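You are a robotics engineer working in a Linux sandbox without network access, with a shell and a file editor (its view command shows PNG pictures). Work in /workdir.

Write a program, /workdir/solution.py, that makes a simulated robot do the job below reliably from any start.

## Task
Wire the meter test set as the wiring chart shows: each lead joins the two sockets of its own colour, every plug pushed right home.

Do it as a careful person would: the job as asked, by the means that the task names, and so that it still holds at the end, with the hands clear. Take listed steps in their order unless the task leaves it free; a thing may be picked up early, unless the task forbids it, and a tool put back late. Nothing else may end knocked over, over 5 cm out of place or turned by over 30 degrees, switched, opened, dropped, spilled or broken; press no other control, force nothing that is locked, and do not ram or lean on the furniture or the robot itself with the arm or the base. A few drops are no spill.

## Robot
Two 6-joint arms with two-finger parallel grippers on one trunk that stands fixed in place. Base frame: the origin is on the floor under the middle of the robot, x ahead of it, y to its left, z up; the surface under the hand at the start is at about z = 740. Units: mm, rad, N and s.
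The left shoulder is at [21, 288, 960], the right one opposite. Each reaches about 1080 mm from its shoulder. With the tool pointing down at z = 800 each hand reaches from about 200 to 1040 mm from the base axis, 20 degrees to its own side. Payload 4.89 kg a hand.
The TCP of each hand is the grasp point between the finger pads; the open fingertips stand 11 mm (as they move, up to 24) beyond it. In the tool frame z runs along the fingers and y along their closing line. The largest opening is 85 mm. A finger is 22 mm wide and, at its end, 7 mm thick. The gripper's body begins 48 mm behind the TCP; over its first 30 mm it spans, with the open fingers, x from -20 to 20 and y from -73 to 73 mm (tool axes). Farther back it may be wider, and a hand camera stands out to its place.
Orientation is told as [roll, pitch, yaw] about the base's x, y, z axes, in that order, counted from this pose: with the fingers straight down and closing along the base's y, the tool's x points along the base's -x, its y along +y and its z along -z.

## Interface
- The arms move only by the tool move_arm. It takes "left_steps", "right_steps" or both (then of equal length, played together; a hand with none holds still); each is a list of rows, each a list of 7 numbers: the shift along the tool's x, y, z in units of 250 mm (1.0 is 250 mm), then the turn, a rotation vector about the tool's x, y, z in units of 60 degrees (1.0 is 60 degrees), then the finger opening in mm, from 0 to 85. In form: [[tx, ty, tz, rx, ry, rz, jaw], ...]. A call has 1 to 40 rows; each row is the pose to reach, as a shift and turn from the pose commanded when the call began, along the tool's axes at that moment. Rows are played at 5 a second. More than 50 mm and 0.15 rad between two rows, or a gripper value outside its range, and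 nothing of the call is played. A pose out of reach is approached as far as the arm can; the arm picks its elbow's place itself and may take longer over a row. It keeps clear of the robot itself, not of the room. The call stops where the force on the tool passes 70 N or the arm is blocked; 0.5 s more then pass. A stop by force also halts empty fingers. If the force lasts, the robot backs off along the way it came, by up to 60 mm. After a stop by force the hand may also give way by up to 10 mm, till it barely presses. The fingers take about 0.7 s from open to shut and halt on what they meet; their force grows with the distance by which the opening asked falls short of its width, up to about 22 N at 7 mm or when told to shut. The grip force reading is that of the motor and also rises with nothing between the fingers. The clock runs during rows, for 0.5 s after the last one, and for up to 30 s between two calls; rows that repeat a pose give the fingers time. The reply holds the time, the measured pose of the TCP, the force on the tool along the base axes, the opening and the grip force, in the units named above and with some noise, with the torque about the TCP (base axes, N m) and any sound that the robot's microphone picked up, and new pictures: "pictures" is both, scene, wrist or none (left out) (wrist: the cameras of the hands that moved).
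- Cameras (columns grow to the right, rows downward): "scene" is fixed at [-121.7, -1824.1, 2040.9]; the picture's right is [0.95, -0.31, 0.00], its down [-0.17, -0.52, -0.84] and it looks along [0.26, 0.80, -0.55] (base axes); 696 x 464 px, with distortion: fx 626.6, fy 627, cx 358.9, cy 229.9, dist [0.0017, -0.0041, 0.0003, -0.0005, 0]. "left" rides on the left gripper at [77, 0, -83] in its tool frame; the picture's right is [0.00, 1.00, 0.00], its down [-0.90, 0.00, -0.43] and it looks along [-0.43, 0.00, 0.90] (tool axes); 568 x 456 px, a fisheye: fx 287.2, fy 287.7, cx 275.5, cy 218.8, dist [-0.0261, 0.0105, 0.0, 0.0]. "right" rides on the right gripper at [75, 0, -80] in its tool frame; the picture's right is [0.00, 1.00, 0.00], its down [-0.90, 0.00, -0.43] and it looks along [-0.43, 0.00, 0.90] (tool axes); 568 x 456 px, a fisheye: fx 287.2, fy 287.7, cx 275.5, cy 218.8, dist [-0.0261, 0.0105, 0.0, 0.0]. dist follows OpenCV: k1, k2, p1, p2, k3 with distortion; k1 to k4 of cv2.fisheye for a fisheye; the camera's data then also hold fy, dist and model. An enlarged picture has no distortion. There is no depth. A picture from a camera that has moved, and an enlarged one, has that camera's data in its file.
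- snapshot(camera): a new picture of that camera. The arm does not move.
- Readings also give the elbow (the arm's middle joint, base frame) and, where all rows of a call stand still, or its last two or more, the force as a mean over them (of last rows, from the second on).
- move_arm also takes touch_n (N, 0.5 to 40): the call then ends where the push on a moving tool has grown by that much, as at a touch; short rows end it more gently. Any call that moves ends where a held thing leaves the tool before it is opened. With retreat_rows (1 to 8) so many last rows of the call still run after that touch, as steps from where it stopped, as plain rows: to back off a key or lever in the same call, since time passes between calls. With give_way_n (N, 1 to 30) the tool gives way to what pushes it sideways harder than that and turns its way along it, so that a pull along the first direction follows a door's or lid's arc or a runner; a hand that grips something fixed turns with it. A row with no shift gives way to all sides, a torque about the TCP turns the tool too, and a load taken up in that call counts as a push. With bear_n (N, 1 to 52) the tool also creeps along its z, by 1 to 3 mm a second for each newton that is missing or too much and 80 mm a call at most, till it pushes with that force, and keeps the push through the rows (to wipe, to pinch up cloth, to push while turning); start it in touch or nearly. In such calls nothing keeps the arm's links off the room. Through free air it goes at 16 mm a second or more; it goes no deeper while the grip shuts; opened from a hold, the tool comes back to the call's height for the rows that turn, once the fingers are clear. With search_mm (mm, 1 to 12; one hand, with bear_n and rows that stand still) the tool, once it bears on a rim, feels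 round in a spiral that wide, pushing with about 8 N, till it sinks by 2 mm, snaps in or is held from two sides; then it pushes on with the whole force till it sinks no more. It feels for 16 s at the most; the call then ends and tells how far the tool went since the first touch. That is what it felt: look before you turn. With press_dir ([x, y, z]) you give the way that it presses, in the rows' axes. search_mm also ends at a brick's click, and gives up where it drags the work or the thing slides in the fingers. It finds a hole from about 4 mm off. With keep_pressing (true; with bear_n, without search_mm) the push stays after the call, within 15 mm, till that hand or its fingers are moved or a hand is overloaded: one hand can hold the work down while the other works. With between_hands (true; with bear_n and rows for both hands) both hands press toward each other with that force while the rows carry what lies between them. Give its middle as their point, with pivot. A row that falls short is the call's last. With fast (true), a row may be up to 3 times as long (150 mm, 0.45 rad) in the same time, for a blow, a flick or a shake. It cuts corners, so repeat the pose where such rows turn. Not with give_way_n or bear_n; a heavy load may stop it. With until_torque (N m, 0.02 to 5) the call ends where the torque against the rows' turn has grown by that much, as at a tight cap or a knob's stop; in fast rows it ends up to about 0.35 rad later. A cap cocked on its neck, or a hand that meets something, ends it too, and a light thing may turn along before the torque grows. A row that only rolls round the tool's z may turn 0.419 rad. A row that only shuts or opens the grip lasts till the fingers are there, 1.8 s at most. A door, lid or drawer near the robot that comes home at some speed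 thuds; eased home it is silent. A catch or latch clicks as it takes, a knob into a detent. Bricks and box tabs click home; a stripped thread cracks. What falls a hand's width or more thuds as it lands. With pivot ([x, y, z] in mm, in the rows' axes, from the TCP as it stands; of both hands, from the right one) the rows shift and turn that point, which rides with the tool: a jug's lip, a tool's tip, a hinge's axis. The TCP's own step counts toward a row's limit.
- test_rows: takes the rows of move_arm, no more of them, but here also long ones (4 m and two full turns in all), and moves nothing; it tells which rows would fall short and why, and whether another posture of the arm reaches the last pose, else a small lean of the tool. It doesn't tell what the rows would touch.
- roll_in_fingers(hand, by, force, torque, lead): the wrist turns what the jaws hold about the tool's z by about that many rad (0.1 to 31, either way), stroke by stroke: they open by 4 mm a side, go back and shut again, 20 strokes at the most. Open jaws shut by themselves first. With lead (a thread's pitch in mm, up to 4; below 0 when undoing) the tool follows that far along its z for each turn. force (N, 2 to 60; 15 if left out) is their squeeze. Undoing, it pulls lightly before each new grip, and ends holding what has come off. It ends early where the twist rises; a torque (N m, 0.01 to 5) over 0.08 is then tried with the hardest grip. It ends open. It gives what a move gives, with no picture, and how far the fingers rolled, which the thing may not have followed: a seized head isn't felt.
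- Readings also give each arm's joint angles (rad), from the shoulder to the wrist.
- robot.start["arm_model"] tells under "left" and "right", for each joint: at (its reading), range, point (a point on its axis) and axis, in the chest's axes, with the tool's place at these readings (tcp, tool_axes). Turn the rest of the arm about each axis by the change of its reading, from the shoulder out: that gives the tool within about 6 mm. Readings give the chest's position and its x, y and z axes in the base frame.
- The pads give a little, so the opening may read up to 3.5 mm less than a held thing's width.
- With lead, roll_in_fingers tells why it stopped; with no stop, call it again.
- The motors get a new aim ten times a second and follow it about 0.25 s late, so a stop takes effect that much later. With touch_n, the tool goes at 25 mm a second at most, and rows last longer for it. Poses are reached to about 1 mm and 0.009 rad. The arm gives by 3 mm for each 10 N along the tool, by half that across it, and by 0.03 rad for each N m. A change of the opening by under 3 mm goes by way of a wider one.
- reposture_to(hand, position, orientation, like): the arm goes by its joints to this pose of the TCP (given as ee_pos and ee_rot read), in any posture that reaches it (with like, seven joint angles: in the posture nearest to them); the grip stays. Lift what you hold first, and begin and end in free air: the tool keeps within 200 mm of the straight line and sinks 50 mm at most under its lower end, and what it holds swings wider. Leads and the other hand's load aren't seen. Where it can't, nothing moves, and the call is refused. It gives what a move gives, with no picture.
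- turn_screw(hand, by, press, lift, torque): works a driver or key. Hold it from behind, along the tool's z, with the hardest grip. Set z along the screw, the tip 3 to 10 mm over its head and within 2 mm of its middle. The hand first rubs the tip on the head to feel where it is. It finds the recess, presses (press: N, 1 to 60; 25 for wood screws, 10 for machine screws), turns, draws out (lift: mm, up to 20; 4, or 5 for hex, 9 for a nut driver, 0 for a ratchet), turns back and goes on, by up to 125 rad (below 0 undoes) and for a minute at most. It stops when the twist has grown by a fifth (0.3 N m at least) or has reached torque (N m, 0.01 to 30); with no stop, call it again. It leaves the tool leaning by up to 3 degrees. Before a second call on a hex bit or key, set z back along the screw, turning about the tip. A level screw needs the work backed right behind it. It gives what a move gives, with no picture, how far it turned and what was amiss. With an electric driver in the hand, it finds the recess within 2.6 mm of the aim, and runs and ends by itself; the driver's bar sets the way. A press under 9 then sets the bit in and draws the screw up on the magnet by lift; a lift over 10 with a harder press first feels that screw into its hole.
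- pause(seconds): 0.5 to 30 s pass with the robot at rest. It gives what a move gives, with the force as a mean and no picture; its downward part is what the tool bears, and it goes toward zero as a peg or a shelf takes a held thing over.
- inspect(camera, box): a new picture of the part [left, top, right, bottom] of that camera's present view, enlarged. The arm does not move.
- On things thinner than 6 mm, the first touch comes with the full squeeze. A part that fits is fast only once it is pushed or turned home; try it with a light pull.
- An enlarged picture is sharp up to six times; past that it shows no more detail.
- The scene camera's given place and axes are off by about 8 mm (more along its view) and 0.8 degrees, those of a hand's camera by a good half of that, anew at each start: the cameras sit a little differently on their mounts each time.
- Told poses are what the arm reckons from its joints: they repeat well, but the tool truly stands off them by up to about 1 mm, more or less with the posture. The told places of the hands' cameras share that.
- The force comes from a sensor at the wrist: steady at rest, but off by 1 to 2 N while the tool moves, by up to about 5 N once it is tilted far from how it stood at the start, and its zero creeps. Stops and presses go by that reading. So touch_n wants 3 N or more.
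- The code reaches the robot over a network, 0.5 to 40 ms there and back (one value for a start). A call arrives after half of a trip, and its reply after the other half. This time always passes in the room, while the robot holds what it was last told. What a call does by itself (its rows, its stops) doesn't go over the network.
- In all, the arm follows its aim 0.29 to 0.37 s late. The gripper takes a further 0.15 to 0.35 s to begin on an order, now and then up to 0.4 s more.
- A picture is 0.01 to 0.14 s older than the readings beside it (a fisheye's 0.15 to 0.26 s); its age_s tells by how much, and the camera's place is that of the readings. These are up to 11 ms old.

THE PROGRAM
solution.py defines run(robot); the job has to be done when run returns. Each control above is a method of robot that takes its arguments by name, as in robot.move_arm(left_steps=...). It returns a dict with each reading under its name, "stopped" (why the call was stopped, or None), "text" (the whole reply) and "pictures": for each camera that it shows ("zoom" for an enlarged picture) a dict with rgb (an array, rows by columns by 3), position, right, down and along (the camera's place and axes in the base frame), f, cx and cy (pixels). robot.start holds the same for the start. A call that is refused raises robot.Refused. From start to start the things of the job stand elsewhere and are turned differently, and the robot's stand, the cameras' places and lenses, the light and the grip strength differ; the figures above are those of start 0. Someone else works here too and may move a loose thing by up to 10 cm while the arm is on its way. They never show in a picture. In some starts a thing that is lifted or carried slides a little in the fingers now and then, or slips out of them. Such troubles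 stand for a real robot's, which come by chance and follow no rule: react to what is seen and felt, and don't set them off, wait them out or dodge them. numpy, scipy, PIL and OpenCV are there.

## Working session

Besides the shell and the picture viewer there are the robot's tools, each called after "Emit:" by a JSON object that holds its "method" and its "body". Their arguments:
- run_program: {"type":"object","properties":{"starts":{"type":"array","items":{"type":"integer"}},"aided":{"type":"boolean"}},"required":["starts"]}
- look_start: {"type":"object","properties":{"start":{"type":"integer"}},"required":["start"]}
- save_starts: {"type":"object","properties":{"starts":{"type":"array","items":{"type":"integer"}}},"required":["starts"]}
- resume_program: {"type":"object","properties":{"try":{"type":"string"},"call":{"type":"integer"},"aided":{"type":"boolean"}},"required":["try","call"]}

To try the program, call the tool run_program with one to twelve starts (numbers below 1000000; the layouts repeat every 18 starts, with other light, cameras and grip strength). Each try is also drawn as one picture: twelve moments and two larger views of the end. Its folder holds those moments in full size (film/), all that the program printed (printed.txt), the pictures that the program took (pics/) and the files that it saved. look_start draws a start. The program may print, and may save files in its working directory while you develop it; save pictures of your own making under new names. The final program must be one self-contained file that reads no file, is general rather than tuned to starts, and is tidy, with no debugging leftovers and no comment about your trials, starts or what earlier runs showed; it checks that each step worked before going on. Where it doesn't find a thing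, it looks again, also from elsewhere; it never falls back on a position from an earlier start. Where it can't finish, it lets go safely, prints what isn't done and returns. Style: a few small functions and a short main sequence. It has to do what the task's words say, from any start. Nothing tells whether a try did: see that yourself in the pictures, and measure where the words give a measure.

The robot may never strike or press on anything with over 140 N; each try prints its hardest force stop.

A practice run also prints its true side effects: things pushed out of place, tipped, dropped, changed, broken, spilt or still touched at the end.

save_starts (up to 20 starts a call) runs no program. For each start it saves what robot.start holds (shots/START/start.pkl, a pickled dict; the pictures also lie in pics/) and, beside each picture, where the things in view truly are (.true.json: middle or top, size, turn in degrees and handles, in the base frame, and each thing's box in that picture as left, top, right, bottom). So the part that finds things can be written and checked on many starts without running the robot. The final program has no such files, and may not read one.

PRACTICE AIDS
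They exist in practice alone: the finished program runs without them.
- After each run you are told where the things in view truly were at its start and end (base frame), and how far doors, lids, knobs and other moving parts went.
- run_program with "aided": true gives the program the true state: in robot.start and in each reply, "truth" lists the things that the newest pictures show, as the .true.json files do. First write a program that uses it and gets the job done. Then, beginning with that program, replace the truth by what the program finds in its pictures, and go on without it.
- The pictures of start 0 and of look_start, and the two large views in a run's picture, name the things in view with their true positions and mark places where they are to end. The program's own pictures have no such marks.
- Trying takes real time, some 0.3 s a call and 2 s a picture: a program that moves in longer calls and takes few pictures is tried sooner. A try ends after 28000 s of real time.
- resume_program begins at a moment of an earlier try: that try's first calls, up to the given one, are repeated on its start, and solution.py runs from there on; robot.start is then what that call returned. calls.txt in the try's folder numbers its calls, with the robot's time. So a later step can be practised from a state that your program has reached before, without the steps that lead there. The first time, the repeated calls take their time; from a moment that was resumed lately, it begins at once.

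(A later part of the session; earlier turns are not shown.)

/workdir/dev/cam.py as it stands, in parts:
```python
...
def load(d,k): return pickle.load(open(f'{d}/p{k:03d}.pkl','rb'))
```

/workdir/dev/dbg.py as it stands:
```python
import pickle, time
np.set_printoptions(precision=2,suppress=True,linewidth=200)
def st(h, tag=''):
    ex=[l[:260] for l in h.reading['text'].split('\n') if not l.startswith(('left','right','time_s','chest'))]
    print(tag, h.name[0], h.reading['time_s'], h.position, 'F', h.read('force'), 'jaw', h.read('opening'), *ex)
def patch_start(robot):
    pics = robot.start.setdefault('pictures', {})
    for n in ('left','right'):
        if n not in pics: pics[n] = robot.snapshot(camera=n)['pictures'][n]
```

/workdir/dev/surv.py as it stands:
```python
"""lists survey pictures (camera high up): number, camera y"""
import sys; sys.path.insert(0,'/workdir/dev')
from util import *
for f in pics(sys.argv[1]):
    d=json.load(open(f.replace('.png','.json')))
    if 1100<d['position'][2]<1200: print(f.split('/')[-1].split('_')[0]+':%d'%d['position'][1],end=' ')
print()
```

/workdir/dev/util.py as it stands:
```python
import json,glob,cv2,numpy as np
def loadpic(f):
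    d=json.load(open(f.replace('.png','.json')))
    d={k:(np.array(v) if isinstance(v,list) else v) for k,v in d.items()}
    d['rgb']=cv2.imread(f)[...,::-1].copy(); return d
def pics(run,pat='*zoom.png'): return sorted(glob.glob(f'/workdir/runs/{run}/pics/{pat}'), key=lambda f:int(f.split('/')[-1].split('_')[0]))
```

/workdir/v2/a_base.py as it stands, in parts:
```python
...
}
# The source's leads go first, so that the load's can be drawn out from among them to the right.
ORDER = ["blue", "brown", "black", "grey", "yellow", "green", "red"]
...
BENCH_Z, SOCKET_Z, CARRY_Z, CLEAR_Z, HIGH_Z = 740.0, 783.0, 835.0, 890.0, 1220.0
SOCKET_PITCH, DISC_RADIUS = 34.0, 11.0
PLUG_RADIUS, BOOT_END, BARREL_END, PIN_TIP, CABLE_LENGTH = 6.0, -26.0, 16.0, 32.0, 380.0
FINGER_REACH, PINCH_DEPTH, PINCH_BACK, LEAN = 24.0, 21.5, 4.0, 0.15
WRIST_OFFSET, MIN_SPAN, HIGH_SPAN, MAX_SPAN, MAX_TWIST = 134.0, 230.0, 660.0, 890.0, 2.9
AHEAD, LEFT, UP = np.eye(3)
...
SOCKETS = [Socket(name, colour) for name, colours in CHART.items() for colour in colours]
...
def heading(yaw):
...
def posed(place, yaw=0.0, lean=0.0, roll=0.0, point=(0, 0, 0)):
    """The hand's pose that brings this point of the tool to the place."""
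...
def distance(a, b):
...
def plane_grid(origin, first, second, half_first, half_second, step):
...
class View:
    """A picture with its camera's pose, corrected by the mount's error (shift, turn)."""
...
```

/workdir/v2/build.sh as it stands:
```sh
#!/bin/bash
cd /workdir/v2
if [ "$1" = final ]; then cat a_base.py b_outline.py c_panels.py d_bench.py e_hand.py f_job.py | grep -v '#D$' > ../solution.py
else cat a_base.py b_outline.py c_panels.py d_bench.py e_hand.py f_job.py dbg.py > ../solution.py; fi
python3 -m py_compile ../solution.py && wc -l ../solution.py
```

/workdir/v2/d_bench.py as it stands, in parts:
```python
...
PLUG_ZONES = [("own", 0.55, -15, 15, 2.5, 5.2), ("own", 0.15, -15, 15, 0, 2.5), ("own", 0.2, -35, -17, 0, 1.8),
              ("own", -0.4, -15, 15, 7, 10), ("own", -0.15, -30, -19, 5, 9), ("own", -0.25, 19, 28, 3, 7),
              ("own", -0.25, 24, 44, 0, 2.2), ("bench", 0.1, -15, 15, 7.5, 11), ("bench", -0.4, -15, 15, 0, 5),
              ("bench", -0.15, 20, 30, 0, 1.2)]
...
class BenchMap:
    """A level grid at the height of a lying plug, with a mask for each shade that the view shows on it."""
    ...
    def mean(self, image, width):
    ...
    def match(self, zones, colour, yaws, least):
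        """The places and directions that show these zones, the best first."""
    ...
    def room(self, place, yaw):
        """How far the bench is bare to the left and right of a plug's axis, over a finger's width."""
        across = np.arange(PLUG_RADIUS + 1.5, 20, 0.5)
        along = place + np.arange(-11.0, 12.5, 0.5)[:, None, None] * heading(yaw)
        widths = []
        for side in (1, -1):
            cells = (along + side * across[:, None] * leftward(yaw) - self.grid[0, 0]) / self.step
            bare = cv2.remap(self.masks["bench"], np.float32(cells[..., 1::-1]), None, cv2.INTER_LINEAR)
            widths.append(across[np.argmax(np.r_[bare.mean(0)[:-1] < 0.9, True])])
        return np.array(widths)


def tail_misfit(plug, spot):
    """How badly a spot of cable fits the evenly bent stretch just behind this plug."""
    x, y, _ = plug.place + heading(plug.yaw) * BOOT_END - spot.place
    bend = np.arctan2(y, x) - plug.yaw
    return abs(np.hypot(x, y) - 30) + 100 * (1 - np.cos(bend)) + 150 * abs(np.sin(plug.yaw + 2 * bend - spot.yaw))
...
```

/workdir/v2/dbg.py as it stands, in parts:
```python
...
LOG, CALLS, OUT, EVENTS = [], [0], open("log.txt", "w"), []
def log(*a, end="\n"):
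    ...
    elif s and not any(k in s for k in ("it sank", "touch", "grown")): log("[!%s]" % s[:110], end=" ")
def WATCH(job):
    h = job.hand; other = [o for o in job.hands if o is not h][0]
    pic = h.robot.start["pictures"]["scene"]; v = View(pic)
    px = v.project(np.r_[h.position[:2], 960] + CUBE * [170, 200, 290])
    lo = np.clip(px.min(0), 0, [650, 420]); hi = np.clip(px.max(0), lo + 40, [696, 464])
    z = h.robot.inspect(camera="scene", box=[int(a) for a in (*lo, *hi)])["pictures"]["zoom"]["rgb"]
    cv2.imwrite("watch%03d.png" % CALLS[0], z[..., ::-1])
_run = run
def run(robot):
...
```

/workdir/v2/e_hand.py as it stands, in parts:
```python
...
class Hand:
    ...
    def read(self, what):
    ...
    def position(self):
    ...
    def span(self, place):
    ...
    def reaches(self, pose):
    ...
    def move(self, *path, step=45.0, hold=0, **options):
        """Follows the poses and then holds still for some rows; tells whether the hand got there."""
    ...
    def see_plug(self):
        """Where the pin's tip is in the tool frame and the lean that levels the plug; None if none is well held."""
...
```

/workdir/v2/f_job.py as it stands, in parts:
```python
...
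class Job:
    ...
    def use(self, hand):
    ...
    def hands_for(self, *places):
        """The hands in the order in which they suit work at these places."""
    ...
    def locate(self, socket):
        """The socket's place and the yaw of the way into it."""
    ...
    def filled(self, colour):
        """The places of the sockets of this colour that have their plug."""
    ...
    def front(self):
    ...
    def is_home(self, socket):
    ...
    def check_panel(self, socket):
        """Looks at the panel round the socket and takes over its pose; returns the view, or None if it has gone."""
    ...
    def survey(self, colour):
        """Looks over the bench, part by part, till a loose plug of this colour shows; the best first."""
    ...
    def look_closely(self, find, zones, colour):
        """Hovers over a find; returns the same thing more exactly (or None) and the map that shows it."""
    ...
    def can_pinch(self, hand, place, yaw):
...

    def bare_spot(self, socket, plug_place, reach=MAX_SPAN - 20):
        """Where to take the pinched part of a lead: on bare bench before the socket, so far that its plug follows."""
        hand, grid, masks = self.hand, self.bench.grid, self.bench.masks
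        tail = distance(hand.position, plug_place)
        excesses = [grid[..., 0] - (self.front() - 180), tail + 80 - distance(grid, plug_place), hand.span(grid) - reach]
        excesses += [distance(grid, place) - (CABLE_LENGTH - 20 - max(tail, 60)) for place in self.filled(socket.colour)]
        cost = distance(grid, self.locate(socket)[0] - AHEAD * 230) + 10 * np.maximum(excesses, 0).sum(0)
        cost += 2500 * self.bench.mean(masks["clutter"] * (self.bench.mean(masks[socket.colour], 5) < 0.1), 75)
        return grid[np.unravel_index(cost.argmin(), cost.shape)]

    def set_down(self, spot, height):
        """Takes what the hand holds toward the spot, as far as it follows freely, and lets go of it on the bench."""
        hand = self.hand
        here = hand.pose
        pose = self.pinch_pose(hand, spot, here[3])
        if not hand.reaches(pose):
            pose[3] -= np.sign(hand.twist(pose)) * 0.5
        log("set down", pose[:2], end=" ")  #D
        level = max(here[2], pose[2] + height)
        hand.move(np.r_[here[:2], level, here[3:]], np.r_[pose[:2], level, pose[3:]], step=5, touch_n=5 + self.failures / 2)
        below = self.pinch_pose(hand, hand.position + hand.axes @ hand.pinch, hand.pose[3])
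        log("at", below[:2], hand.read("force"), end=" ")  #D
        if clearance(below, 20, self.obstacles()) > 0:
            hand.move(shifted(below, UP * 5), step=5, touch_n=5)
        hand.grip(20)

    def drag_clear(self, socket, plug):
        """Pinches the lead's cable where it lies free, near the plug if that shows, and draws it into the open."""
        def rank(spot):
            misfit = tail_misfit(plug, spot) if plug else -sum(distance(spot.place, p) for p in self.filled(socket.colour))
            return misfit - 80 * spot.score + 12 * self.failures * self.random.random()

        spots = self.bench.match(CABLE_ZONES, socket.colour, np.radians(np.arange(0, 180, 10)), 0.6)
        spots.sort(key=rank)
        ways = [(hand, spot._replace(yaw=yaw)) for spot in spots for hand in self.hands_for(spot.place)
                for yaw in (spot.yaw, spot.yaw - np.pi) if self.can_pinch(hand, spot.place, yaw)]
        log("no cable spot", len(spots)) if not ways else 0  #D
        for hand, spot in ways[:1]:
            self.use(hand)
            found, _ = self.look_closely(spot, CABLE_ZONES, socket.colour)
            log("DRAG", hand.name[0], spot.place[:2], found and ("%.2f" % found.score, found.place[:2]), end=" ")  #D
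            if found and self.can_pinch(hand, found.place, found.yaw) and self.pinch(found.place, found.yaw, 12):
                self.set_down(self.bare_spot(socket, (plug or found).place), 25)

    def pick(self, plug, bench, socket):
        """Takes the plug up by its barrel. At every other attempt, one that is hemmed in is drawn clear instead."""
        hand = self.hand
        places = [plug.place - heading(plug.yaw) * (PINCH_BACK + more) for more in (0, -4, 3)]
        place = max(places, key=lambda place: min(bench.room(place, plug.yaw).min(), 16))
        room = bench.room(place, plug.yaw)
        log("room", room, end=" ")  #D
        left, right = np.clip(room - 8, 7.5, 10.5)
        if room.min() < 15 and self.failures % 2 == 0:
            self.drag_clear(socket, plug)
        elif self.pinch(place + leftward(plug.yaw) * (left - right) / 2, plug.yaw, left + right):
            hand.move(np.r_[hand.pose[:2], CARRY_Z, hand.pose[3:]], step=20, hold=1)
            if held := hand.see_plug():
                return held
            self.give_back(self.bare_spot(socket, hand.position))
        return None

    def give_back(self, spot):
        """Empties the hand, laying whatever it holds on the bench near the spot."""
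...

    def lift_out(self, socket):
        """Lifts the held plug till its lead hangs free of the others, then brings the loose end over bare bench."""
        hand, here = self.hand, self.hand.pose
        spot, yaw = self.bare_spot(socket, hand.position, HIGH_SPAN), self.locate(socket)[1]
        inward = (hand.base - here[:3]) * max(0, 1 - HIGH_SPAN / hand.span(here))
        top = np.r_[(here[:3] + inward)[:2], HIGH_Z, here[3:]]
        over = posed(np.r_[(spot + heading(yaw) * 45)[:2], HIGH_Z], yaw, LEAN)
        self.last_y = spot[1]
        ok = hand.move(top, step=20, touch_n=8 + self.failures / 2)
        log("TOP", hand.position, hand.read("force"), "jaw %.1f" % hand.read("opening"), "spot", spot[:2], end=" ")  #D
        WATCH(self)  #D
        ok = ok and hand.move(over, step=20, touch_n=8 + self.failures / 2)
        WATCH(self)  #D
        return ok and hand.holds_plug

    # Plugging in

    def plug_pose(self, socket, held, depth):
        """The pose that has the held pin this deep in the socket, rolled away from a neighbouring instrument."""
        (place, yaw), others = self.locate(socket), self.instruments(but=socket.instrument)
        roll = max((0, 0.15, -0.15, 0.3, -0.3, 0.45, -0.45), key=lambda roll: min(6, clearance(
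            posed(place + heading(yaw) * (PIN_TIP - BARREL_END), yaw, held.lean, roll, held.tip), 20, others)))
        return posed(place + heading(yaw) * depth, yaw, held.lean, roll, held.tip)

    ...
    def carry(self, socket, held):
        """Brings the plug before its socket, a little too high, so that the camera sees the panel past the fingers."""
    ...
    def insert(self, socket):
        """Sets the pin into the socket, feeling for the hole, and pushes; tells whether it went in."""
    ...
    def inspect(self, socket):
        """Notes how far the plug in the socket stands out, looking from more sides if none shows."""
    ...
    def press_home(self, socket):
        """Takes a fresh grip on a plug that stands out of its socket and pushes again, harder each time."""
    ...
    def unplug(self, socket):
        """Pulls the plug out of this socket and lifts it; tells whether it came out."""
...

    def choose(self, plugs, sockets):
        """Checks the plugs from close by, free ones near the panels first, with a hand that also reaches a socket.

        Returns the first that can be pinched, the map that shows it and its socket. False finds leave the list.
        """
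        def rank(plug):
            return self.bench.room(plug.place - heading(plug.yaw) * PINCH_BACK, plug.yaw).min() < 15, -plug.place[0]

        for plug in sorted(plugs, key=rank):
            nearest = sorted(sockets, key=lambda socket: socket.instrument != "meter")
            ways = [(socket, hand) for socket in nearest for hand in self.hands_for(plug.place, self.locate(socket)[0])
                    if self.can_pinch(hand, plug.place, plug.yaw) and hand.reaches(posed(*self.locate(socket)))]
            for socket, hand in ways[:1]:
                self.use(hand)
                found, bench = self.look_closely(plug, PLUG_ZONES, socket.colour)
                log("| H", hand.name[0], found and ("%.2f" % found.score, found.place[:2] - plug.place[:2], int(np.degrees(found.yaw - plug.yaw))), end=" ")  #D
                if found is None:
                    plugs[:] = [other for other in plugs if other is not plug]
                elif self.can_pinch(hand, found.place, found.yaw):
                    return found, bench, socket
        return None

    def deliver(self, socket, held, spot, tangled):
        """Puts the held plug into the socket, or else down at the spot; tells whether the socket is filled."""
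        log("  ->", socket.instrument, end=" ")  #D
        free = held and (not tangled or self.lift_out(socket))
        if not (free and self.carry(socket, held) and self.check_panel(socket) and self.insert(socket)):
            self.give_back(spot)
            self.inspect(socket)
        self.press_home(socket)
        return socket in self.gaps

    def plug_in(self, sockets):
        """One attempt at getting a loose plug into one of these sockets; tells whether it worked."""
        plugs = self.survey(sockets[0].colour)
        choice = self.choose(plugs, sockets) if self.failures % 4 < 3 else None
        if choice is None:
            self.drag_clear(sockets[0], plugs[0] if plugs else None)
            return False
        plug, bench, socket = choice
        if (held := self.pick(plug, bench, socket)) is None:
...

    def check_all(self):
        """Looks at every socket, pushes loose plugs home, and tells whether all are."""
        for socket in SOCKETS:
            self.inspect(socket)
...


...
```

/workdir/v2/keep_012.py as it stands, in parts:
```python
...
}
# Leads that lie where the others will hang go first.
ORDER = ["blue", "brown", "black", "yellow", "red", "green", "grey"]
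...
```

View /workdir/v/m.png

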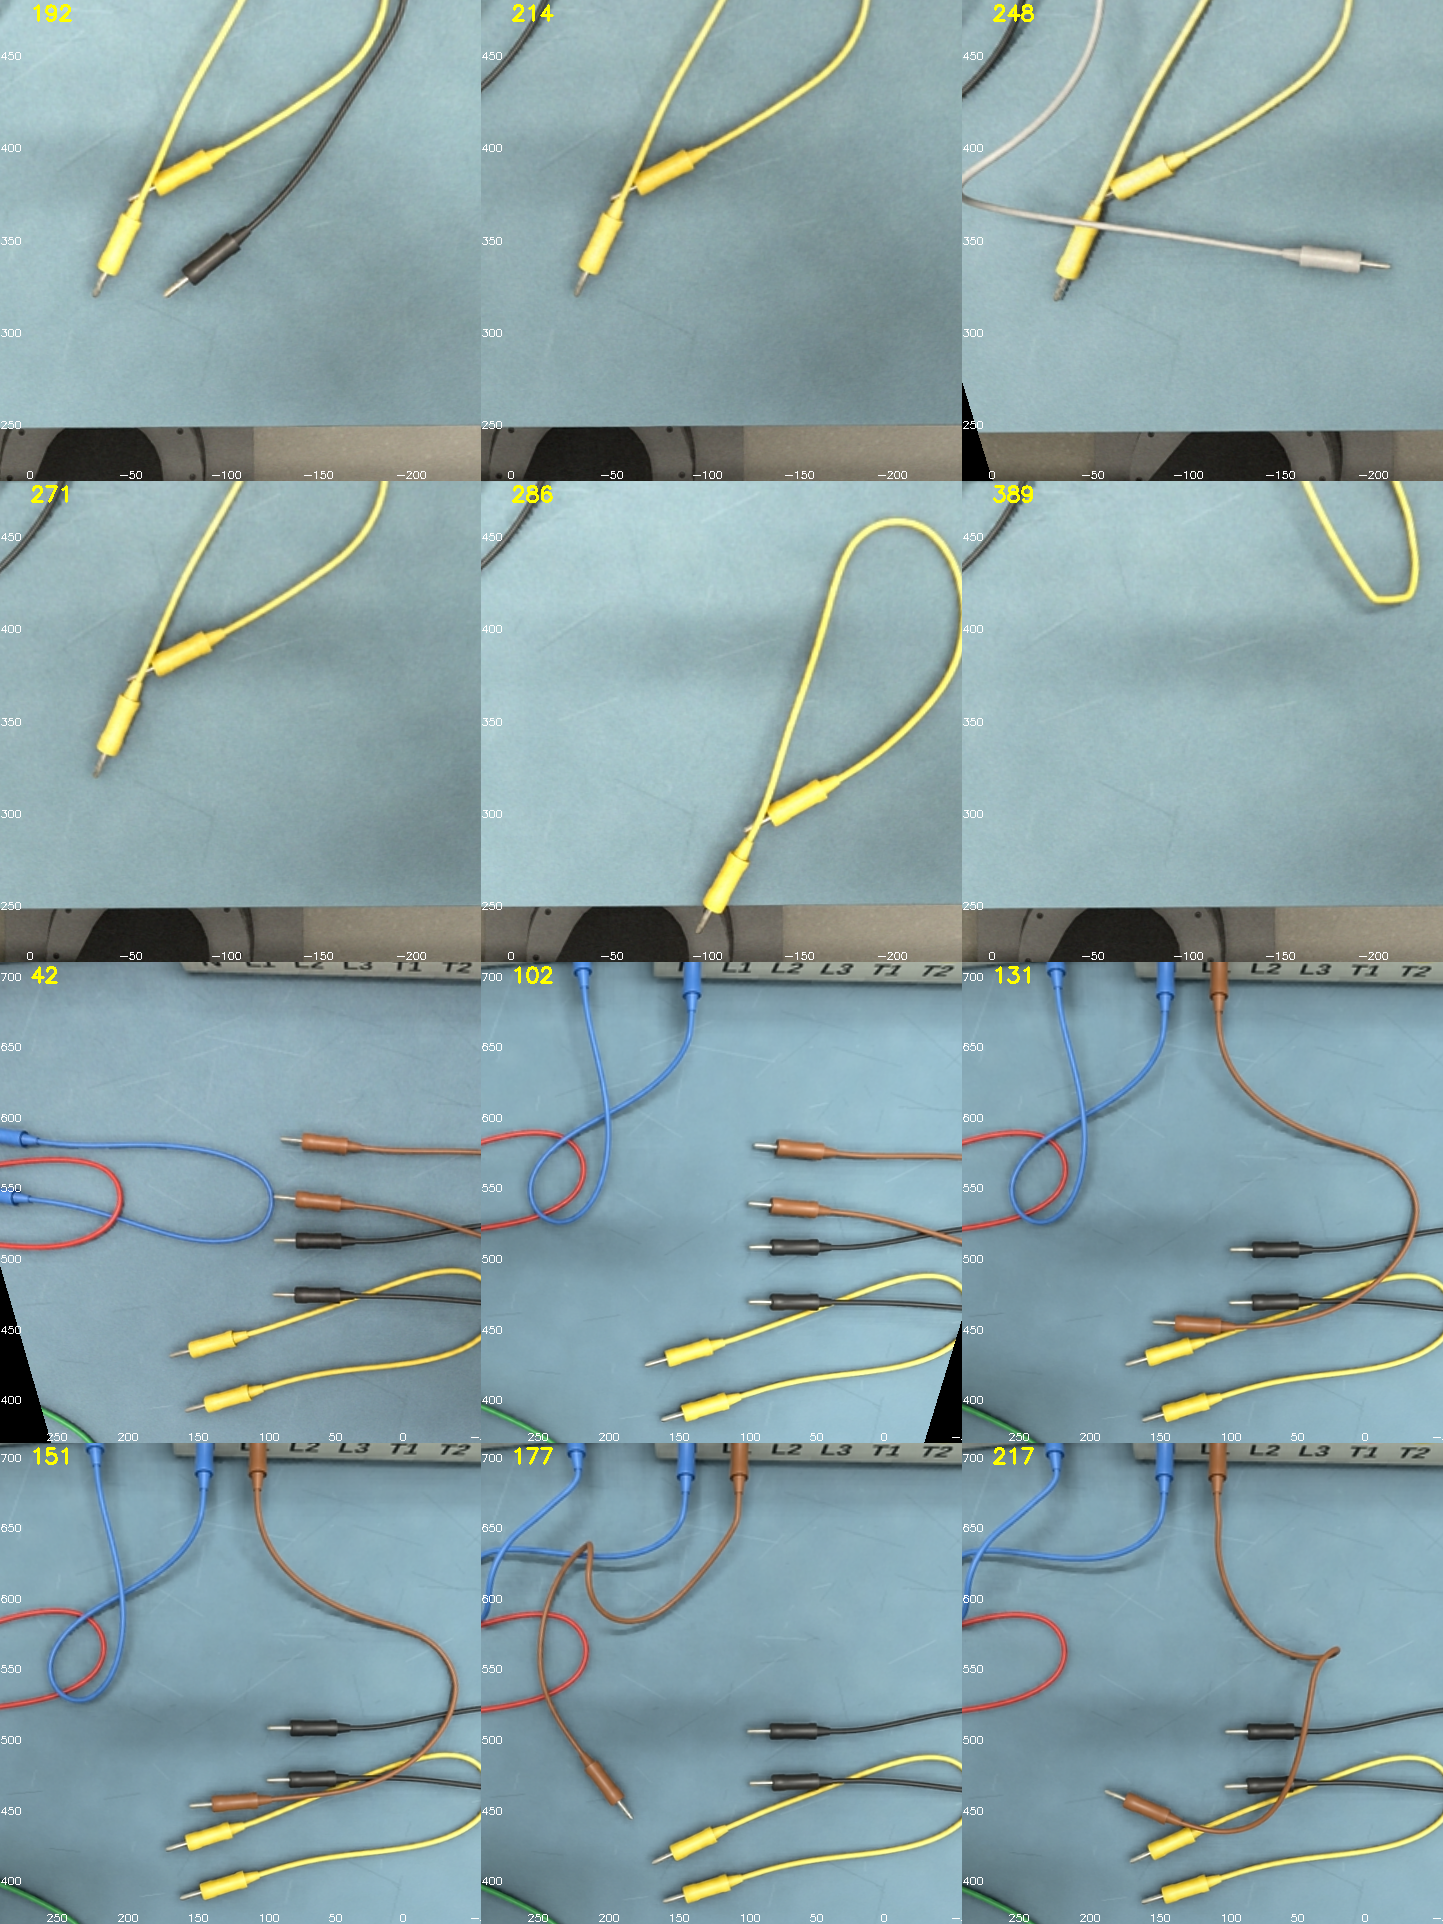

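```bash
cd /workdir/v2; python3 - <<'E'
s=open('f_job.py').read()
a=s.index('    def bare_spot('); b=s.index('    def set_down(')
s=s[:a]+'''    def bare_spot(self, socket, *excesses):
        """A place before the socket that is clear of other leads, and where these maps of excess stay below zero."""
        bench, grid = self.bench, self.bench.grid
        excesses += (grid[..., 0] - (self.front() - 170), self.hand.span(grid) - (MAX_SPAN - 20))
        cost = distance(grid, self.locate(socket)[0] - AHEAD * 230) + 10 * np.maximum(excesses, 0).sum(0)
        others = bench.masks["clutter"] * (bench.mean(bench.masks[socket.colour], 5) < 0.1)
        cost += 2500 * bench.mean(bench.mean(others, 75), 45)
        return grid[np.unravel_index(cost.argmin(), cost.shape)]

    def drag_goal(self, socket, plug_place):
        """Where to take the pinched part of a lead, so that its plug follows but isn't pushed to the bench's edge."""
        grid, here = self.bench.grid, self.hand.position
        tail = distance(here, plug_place)
        tethers = [distance(grid, place) - (CABLE_LENGTH - 20 - max(tail, 60)) for place in self.filled(socket.colour)]
        nearest = here[0] - max(0, plug_place[0] - (self.front() - 230))
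        return self.bare_spot(socket, tail + 80 - distance(grid, plug_place), 3 * (nearest - grid[..., 0]), *tethers)

'''+s[b:]
s=s.replace("self.set_down(self.bare_spot(socket, (plug or found).place), 25)","self.set_down(self.drag_goal(socket, (plug or found).place), 25)")
s=s.replace("self.give_back(self.bare_spot(socket, hand.position))","self.give_back(self.drag_goal(socket, hand.position))")
s=s.replace('''"""Takes the plug up by its barrel. At every other attempt, one that is hemmed in is drawn clear instead."""''','''"""Takes the plug up by its barrel. One that is hemmed in, or was missed before, is drawn clear in between."""''')
s=s.replace('''        if room.min() < 15 and self.failures % 2 == 0:''','''        if self.failures % 2 == 0 and (self.failures or room.min() < 15 or bench.pin_crossed(plug)):''')
s=s.replace('''log("room", room, end=" ")''','''log("room", room, "X" * bool(bench.pin_crossed(plug)), end=" ")''')
a=s.index('    def lift_out('); b=s.index('    # Plugging in')
s=s[:a]+'''    def lift_out(self, socket):
        """Lifts the held plug till its lead hangs free of the others, and brings the loose end over bare bench."""
        hand, here, grid = self.hand, self.hand.pose, self.bench.grid
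        x, y, _ = here[:3] + (hand.base - here[:3]) * max(0, 1 - HIGH_SPAN / hand.span(here))
        top = np.r_[np.clip(x, self.front() - 230, self.front() - 110), y, HIGH_Z, here[3:]]
        spot = self.bare_spot(socket, hand.span(grid) - HIGH_SPAN, 80 - distance(grid, top))
        over = posed(np.r_[spot[:2] + [CABLE_DROOP, 0], HIGH_Z], 0, LEAN)
        self.last_y = spot[1]
        log("TOP", top[:2], "spot", spot[:2], end=" ")  #D
        return hand.move(top, over, step=20, touch_n=8 + self.failures / 2) and hand.holds_plug

'''+s[b:]
a=s.index('    def choose('); b=s.index('    def check_all(')
s=s[:a]+'''    def choose(self, plugs, sockets):
        """Checks the plugs from close by, the freest first, with a hand that also reaches one of the sockets.

        Returns the first that can be pinched, the map that shows it and its socket. False finds leave the list.
        """
        def rank(plug):
            room = self.bench.room(plug.place - heading(plug.yaw) * PINCH_BACK, plug.yaw).min()
            return self.bench.pin_crossed(plug), -min(room, 15), -plug.place[0]

        for plug in sorted(plugs, key=rank):
            ways = [(socket, hand) for socket in sockets for hand in self.hands_for(plug.place, self.locate(socket)[0])
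                    if self.can_pinch(hand, plug.place, plug.yaw) and hand.reaches(posed(*self.locate(socket)))]
            for socket, hand in ways[:1]:
                self.use(hand)
                found, bench = self.look_closely(plug, PLUG_ZONES, socket.colour)
                log("| H", hand.name[0], found and ("%.2f" % found.score, found.place[:2] - plug.place[:2], int(np.degrees(found.yaw - plug.yaw))), end=" ")  #D
                if found is None:
                    plugs[:] = [other for other in plugs if other is not plug]
                elif self.can_pinch(hand, found.place, found.yaw):
                    return found, bench, socket
        return None

    def deliver(self, socket, held, spot):
        """Puts the held plug into the socket, or else down at the spot; tells whether it is home."""
        log("  ->", socket.instrument, end=" ")  #D
        free = held and (self.filled(socket.colour) or self.failures > 6 or self.lift_out(socket))
        if not (free and self.carry(socket, held) and self.check_panel(socket) and self.insert(socket)):
            self.give_back(spot)
            self.inspect(socket)
        self.press_home(socket)
        return self.is_home(socket)

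    def plug_in(self, sockets):
        """One attempt at getting a loose plug into one of these sockets; tells whether it worked."""
        plugs = self.survey(sockets[0].colour)
        if (choice := self.choose(plugs, sockets)) is None:
            self.drag_clear(sockets[0], plugs[0] if plugs else None)
            return False
        plug, bench, socket = choice
        held = self.pick(plug, bench, socket)
        return bool(held) and self.deliver(socket, held, plug.place)

    def replug(self, socket):
        """Takes the plug out and puts it in anew, which frees a trapped cable or the lead's other end."""
        log("REPLUG", end=" ")  #D
        self.inspect(socket)
        if socket not in self.gaps or not self.unplug(socket):
            return False
        return self.deliver(socket, self.hand.see_plug(), self.locate(socket)[0] - AHEAD * 220)

    def wire(self, colour):
        """Fills the two sockets of this colour, the meter's first."""
        own = sorted((socket for socket in SOCKETS if socket.colour == colour), key=lambda s: s.instrument != "meter")
        self.failures = 0
        for _ in range(14):
            if all(map(self.is_home, own)):
                return
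            log("\\n" + colour.upper(), self.failures, "t%d" % self.hand.reading["time_s"], "c%d" % CALLS[0], end=" ")  #D
            empty = [socket for socket in own if socket not in self.gaps]
            worst = max(own, key=lambda socket: self.gaps.get(socket, -np.inf))
            again = worst in self.gaps and (self.failures % 5 == 4 or not self.is_home(worst))
            worked = self.replug(worst) if again else self.plug_in(empty)
            self.failures = 0 if worked else self.failures + 1

'''+s[b:]
open('f_job.py','w').write(s)

s=open('d_bench.py').read()
s=s.replace('''        return np.array(widths)

''','''        return np.array(widths)

    def pin_crossed(self, plug):
        """Whether a cable runs across the plug's pin, where it might be trapped against the panel."""
        return self.room(plug.place + heading(plug.yaw) * (PIN_TIP - 5), plug.yaw).max() < 10

''')
open('d_bench.py','w').write(s)
s=open('a_base.py').read()
s=s.replace("PLUG_RADIUS, BOOT_END, BARREL_END, PIN_TIP, CABLE_LENGTH = 6.0, -26.0, 16.0, 32.0, 380.0","PLUG_RADIUS, BOOT_END, BARREL_END, PIN_TIP = 6.0, -26.0, 16.0, 32.0\n# A lead held up by a level plug hangs CABLE_DROOP behind it.\nCABLE_LENGTH, CABLE_DROOP = 380.0, 58.0")
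s=s.replace("# The source's leads go first, so that the load's can be drawn out from among them to the right.","# Leads that lie where the others will hang go first.")
open('a_base.py','w').write(s)
E
./build.sh; cat t_drag.py; python3 ../dev/surv.py 014_start34 >/dev/null; ls ../runs/014_start34/pics | sed -n 1,2p
```

```text
1025 ../solution.py
import sys,pickle,glob,types; sys.path.insert(0,'/workdir/dev')
from util import *
exec(''.join(open(f'/workdir/v2/{n}.py').read() for n in ('a_base','b_outline','c_panels','d_bench')))
ims=[]
for a in sys.argv[1:]:
    run,n,side,colour=a.split(':'); n=int(n); side=int(side)
    st=pickle.load(open(sorted(glob.glob(f'/workdir/runs/{run}/state*.pkl'))[0],'rb'))['hands'][side]
    v=View(loadpic(f'/workdir/runs/{run}/pics/{n:03d}_zoom.png'),st['mount'])
    mid=np.r_[st['panels']['meter'][0]-170,v.position[1],746.]
    g=plane_grid(mid,AHEAD,LEFT,185,210,1.0)
    hid=g[...,0]>st['panels']['meter'][0]-35
    b=BenchMap(v,g,hid)
    plugs=b.match(PLUG_ZONES,colour,np.radians(np.arange(0,360,10)),0.45)
    spots=b.match(CABLE_ZONES,colour,np.radians(np.arange(0,180,10)),0.4)
    im=np.uint8(np.clip(np.nan_to_num(np.exp(v.sample(g))-20),0,255))[...,::-1].copy()
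    P=lambda p:(int(p[1]-g[0,0,1]),int(p[0]-g[0,0,0]))
    if plugs:
        pl=plugs[0]; cv2.arrowedLine(im,P(pl.place),P(pl.place+heading(pl.yaw)*30),(255,255,255),1)
        spots.sort(key=lambda s:tail_misfit(pl,s)-60*s.score)
        for k,s in enumerate(spots[:3]):
            cv2.line(im,P(s.place-heading(s.yaw)*10),P(s.place+heading(s.yaw)*10),(255,0,255),2); cv2.putText(im,'%d:%.2f'%(k,s.score),P(s.place),0,0.4,(0,255,255),1)
    ims.append(im)
while len(ims)%3: ims.append(ims[0]*0)
cv2.imwrite('/workdir/v/m.png',np.vstack([np.hstack(ims[i:i+3]) for i in range(0,len(ims),3)]))
000_left.json
000_left.png
```

```bash
cd /workdir/v2; cat > t_pin.py <<'E'
import sys,pickle,glob,types; sys.path.insert(0,'/workdir/dev')
from util import *
exec(''.join(open(f'/workdir/v2/{n}.py').read() for n in ('a_base','b_outline','c_panels','d_bench')))
for a in sys.argv[1:]:
    run,n,side,colour=a.split(':'); n=int(n); side=int(side)
    st=pickle.load(open(sorted(glob.glob(f'/workdir/runs/{run}/state*.pkl'))[0],'rb'))['hands'][side]
    v=View(loadpic(f'/workdir/runs/{run}/pics/{n:03d}_zoom.png'),st['mount'])
    mid=np.r_[st['panels']['meter'][0]-170,v.position[1],746.]
    g=plane_grid(mid,AHEAD,LEFT,185,210,1.0)
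    b=BenchMap(v,g,g[...,0]>st['panels']['meter'][0]-35)
    for p in b.match(PLUG_ZONES,colour,np.radians(np.arange(0,360,10)),0.45): print(a,p.score,p.place,b.pin_crossed(p),b.room(p.place + heading(p.yaw) * (PIN_TIP - 5), p.yaw), b.room(p.place-heading(p.yaw)*4,p.yaw))
E
python3 t_pin.py 014_start34:271:1:yellow 014_start34:286:1:yellow 014_start34:42:1:black 014_start22:46:0:blue 014_start22:42:1:black  014_start19:46:0:blue
```

```text
014_start34:271:1:yellow 0.8307333588600159 [348.1656277  -45.77683037 746.        ] False [19.5  7.5] [7.5 7.5]
014_start34:271:1:yellow 0.7445557117462158 [384.1656277  -77.77683037 746.        ] True [7.5 7.5] [7.5 7.5]
014_start34:286:1:yellow 0.940664529800415 [ 266.1656277  -114.88988847  746.        ] True [7.5 7.5] [7.5 7.5]
014_start34:286:1:yellow 0.8459839820861816 [ 303.1656277  -148.88988847  746.        ] True [7.5 7.5] [7.5 7.5]
014_start34:42:1:black 0.7472739815711975 [425.1656277   14.22335017 746.        ] True [7.5 7.5] [19.5 19.5]
014_start34:42:1:black 0.7194254398345947 [389.1656277   33.22335017 746.        ] False [19.5 19.5] [19.5 19.5]
014_start22:46:0:blue 0.925887942314148 [630.67075781 280.46419318 746.        ] False [19.5 19.5] [7.5 7.5]
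014_start22:46:0:blue 0.8928797245025635 [667.67075781 264.46419318 746.        ] False [19.5 19.5] [7.5 7.5]
014_start22:42:1:black 0.8996913433074951 [543.11256515 135.59127842 746.        ] False [19.5  7.5] [19.5  8. ]
014_start22:42:1:black 0.8253793120384216 [581.11256515 122.59127842 746.        ] False [19.5 19.5] [19.5 19.5]
014_start19:46:0:blue 0.9214661717414856 [582.16373429 293.25385604 746.        ] False [19.5 19.5] [12.5  7.5]
014_start19:46:0:blue 0.9200330972671509 [541.16373429 301.25385604 746.        ] False [19.5  7.5] [19.5 17. ]
```

```bash
cd /workdir/v2; sed -i 's/across = np.arange(PLUG_RADIUS + 1.5, 20, 0.5)/across = np.arange(PLUG_RADIUS + 3 * self.step, 20, 0.5)/' d_bench.py;  python3 t_pin.py 014_start34:271:1:yellow 014_start34:286:1:yellow 014_start34:42:1:black 014_start22:46:0:blue 014_start22:42:1:black  014_start19:46:0:blue 014_start19:102:1:brown 014_start19:102:1:black 014_start19:102:1:yellow
```

```text
014_start34:271:1:yellow 0.8307333588600159 [348.1656277  -45.77683037 746.        ] False [19.5 19.5] [19.5 19.5]
014_start34:271:1:yellow 0.7445557117462158 [384.1656277  -77.77683037 746.        ] False [ 9.  19.5] [19.5  9. ]
014_start34:286:1:yellow 0.940664529800415 [ 266.1656277  -114.88988847  746.        ] True [9. 9.] [19.  19.5]
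014_start34:286:1:yellow 0.8459839820861816 [ 303.1656277  -148.88988847  746.        ] False [ 9.  19.5] [19.5  9. ]
014_start34:42:1:black 0.7472739815711975 [425.1656277   14.22335017 746.        ] True [9. 9.] [19.5 19.5]
014_start34:42:1:black 0.7194254398345947 [389.1656277   33.22335017 746.        ] False [19.5 19.5] [19.5 19.5]
014_start22:46:0:blue 0.925887942314148 [630.67075781 280.46419318 746.        ] False [19.5 19.5] [19.5 19.5]
014_start22:46:0:blue 0.8928797245025635 [667.67075781 264.46419318 746.        ] False [19.5 19.5] [19.5 19.5]
014_start22:42:1:black 0.8996913433074951 [543.11256515 135.59127842 746.        ] False [19.5  9. ] [19.5  9. ]
014_start22:42:1:black 0.8253793120384216 [581.11256515 122.59127842 746.        ] False [19.5 19.5] [19.5 19.5]
014_start19:46:0:blue 0.9214661717414856 [582.16373429 293.25385604 746.        ] False [19.5 19.5] [12.5 19.5]
014_start19:46:0:blue 0.9200330972671509 [541.16373429 301.25385604 746.        ] False [19.5  9. ] [19.5 17. ]
014_start19:102:1:brown 0.7926371693611145 [575.86234882  69.53876167 746.        ] False [19.5 19.5] [19.5 19.5]
014_start19:102:1:brown 0.7887154817581177 [533.86234882  70.53876167 746.        ] False [19.5 19.5] [19.5 19.5]
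014_start19:102:1:black 0.8751696944236755 [506.86234882  71.53876167 746.        ] False [19.5 19.5] [19.5 19.5]
014_start19:102:1:black 0.8627269268035889 [467.86234882  71.53876167 746.        ] False [15.  19.5] [ 9.  19.5]
014_start19:102:1:yellow 0.9592182040214539 [391.86234882 133.53876167 746.        ] False [19.5 19.5] [19.5 19.5]
014_start19:102:1:yellow 0.9524846076965332 [430.86234882 144.53876167 746.        ] False [19.5 19.5] [19.5 19.5]
```

```bash
cd /workdir/v2; python3 - <<'E'
s=open('d_bench.py').read()
s=s.replace('''        return self.room(plug.place + heading(plug.yaw) * (PIN_TIP - 5), plug.yaw).max() < 10
''','''        rooms = [self.room(plug.place + heading(plug.yaw) * ahead, plug.yaw) for ahead in (BARREL_END, PIN_TIP - 4)]
        return np.min(rooms, axis=0).max() < 10
''')
open('d_bench.py','w').write(s)
s=open('dbg.py').read()
a=s.index('def WATCH'); b=s.index('_run = run'); s=s[:a]+s[b:]
open('dbg.py','w').write(s)
E
python3 t_pin.py 014_start34:271:1:yellow 014_start34:286:1:yellow 014_start22:46:0:blue  014_start19:102:1:brown | cut -c1-100; ./build.sh; cp ../solution.py keep_015.py
```

```text
014_start34:271:1:yellow 0.8307333588600159 [348.1656277  -45.77683037 746.        ] False [19.5 19.
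014_start34:271:1:yellow 0.7445557117462158 [384.1656277  -77.77683037 746.        ] True [ 9.  19.5
014_start34:286:1:yellow 0.940664529800415 [ 266.1656277  -114.88988847  746.        ] True [9. 9.] 
014_start34:286:1:yellow 0.8459839820861816 [ 303.1656277  -148.88988847  746.        ] True [ 9.  1
014_start22:46:0:blue 0.925887942314148 [630.67075781 280.46419318 746.        ] False [19.5 19.5] [
014_start22:46:0:blue 0.8928797245025635 [667.67075781 264.46419318 746.        ] False [19.5 19.5] 
014_start19:102:1:brown 0.7926371693611145 [575.86234882  69.53876167 746.        ] False [19.5 19.5
014_start19:102:1:brown 0.7887154817581177 [533.86234882  70.53876167 746.        ] False [19.5 19.5
1019 ../solution.py
```

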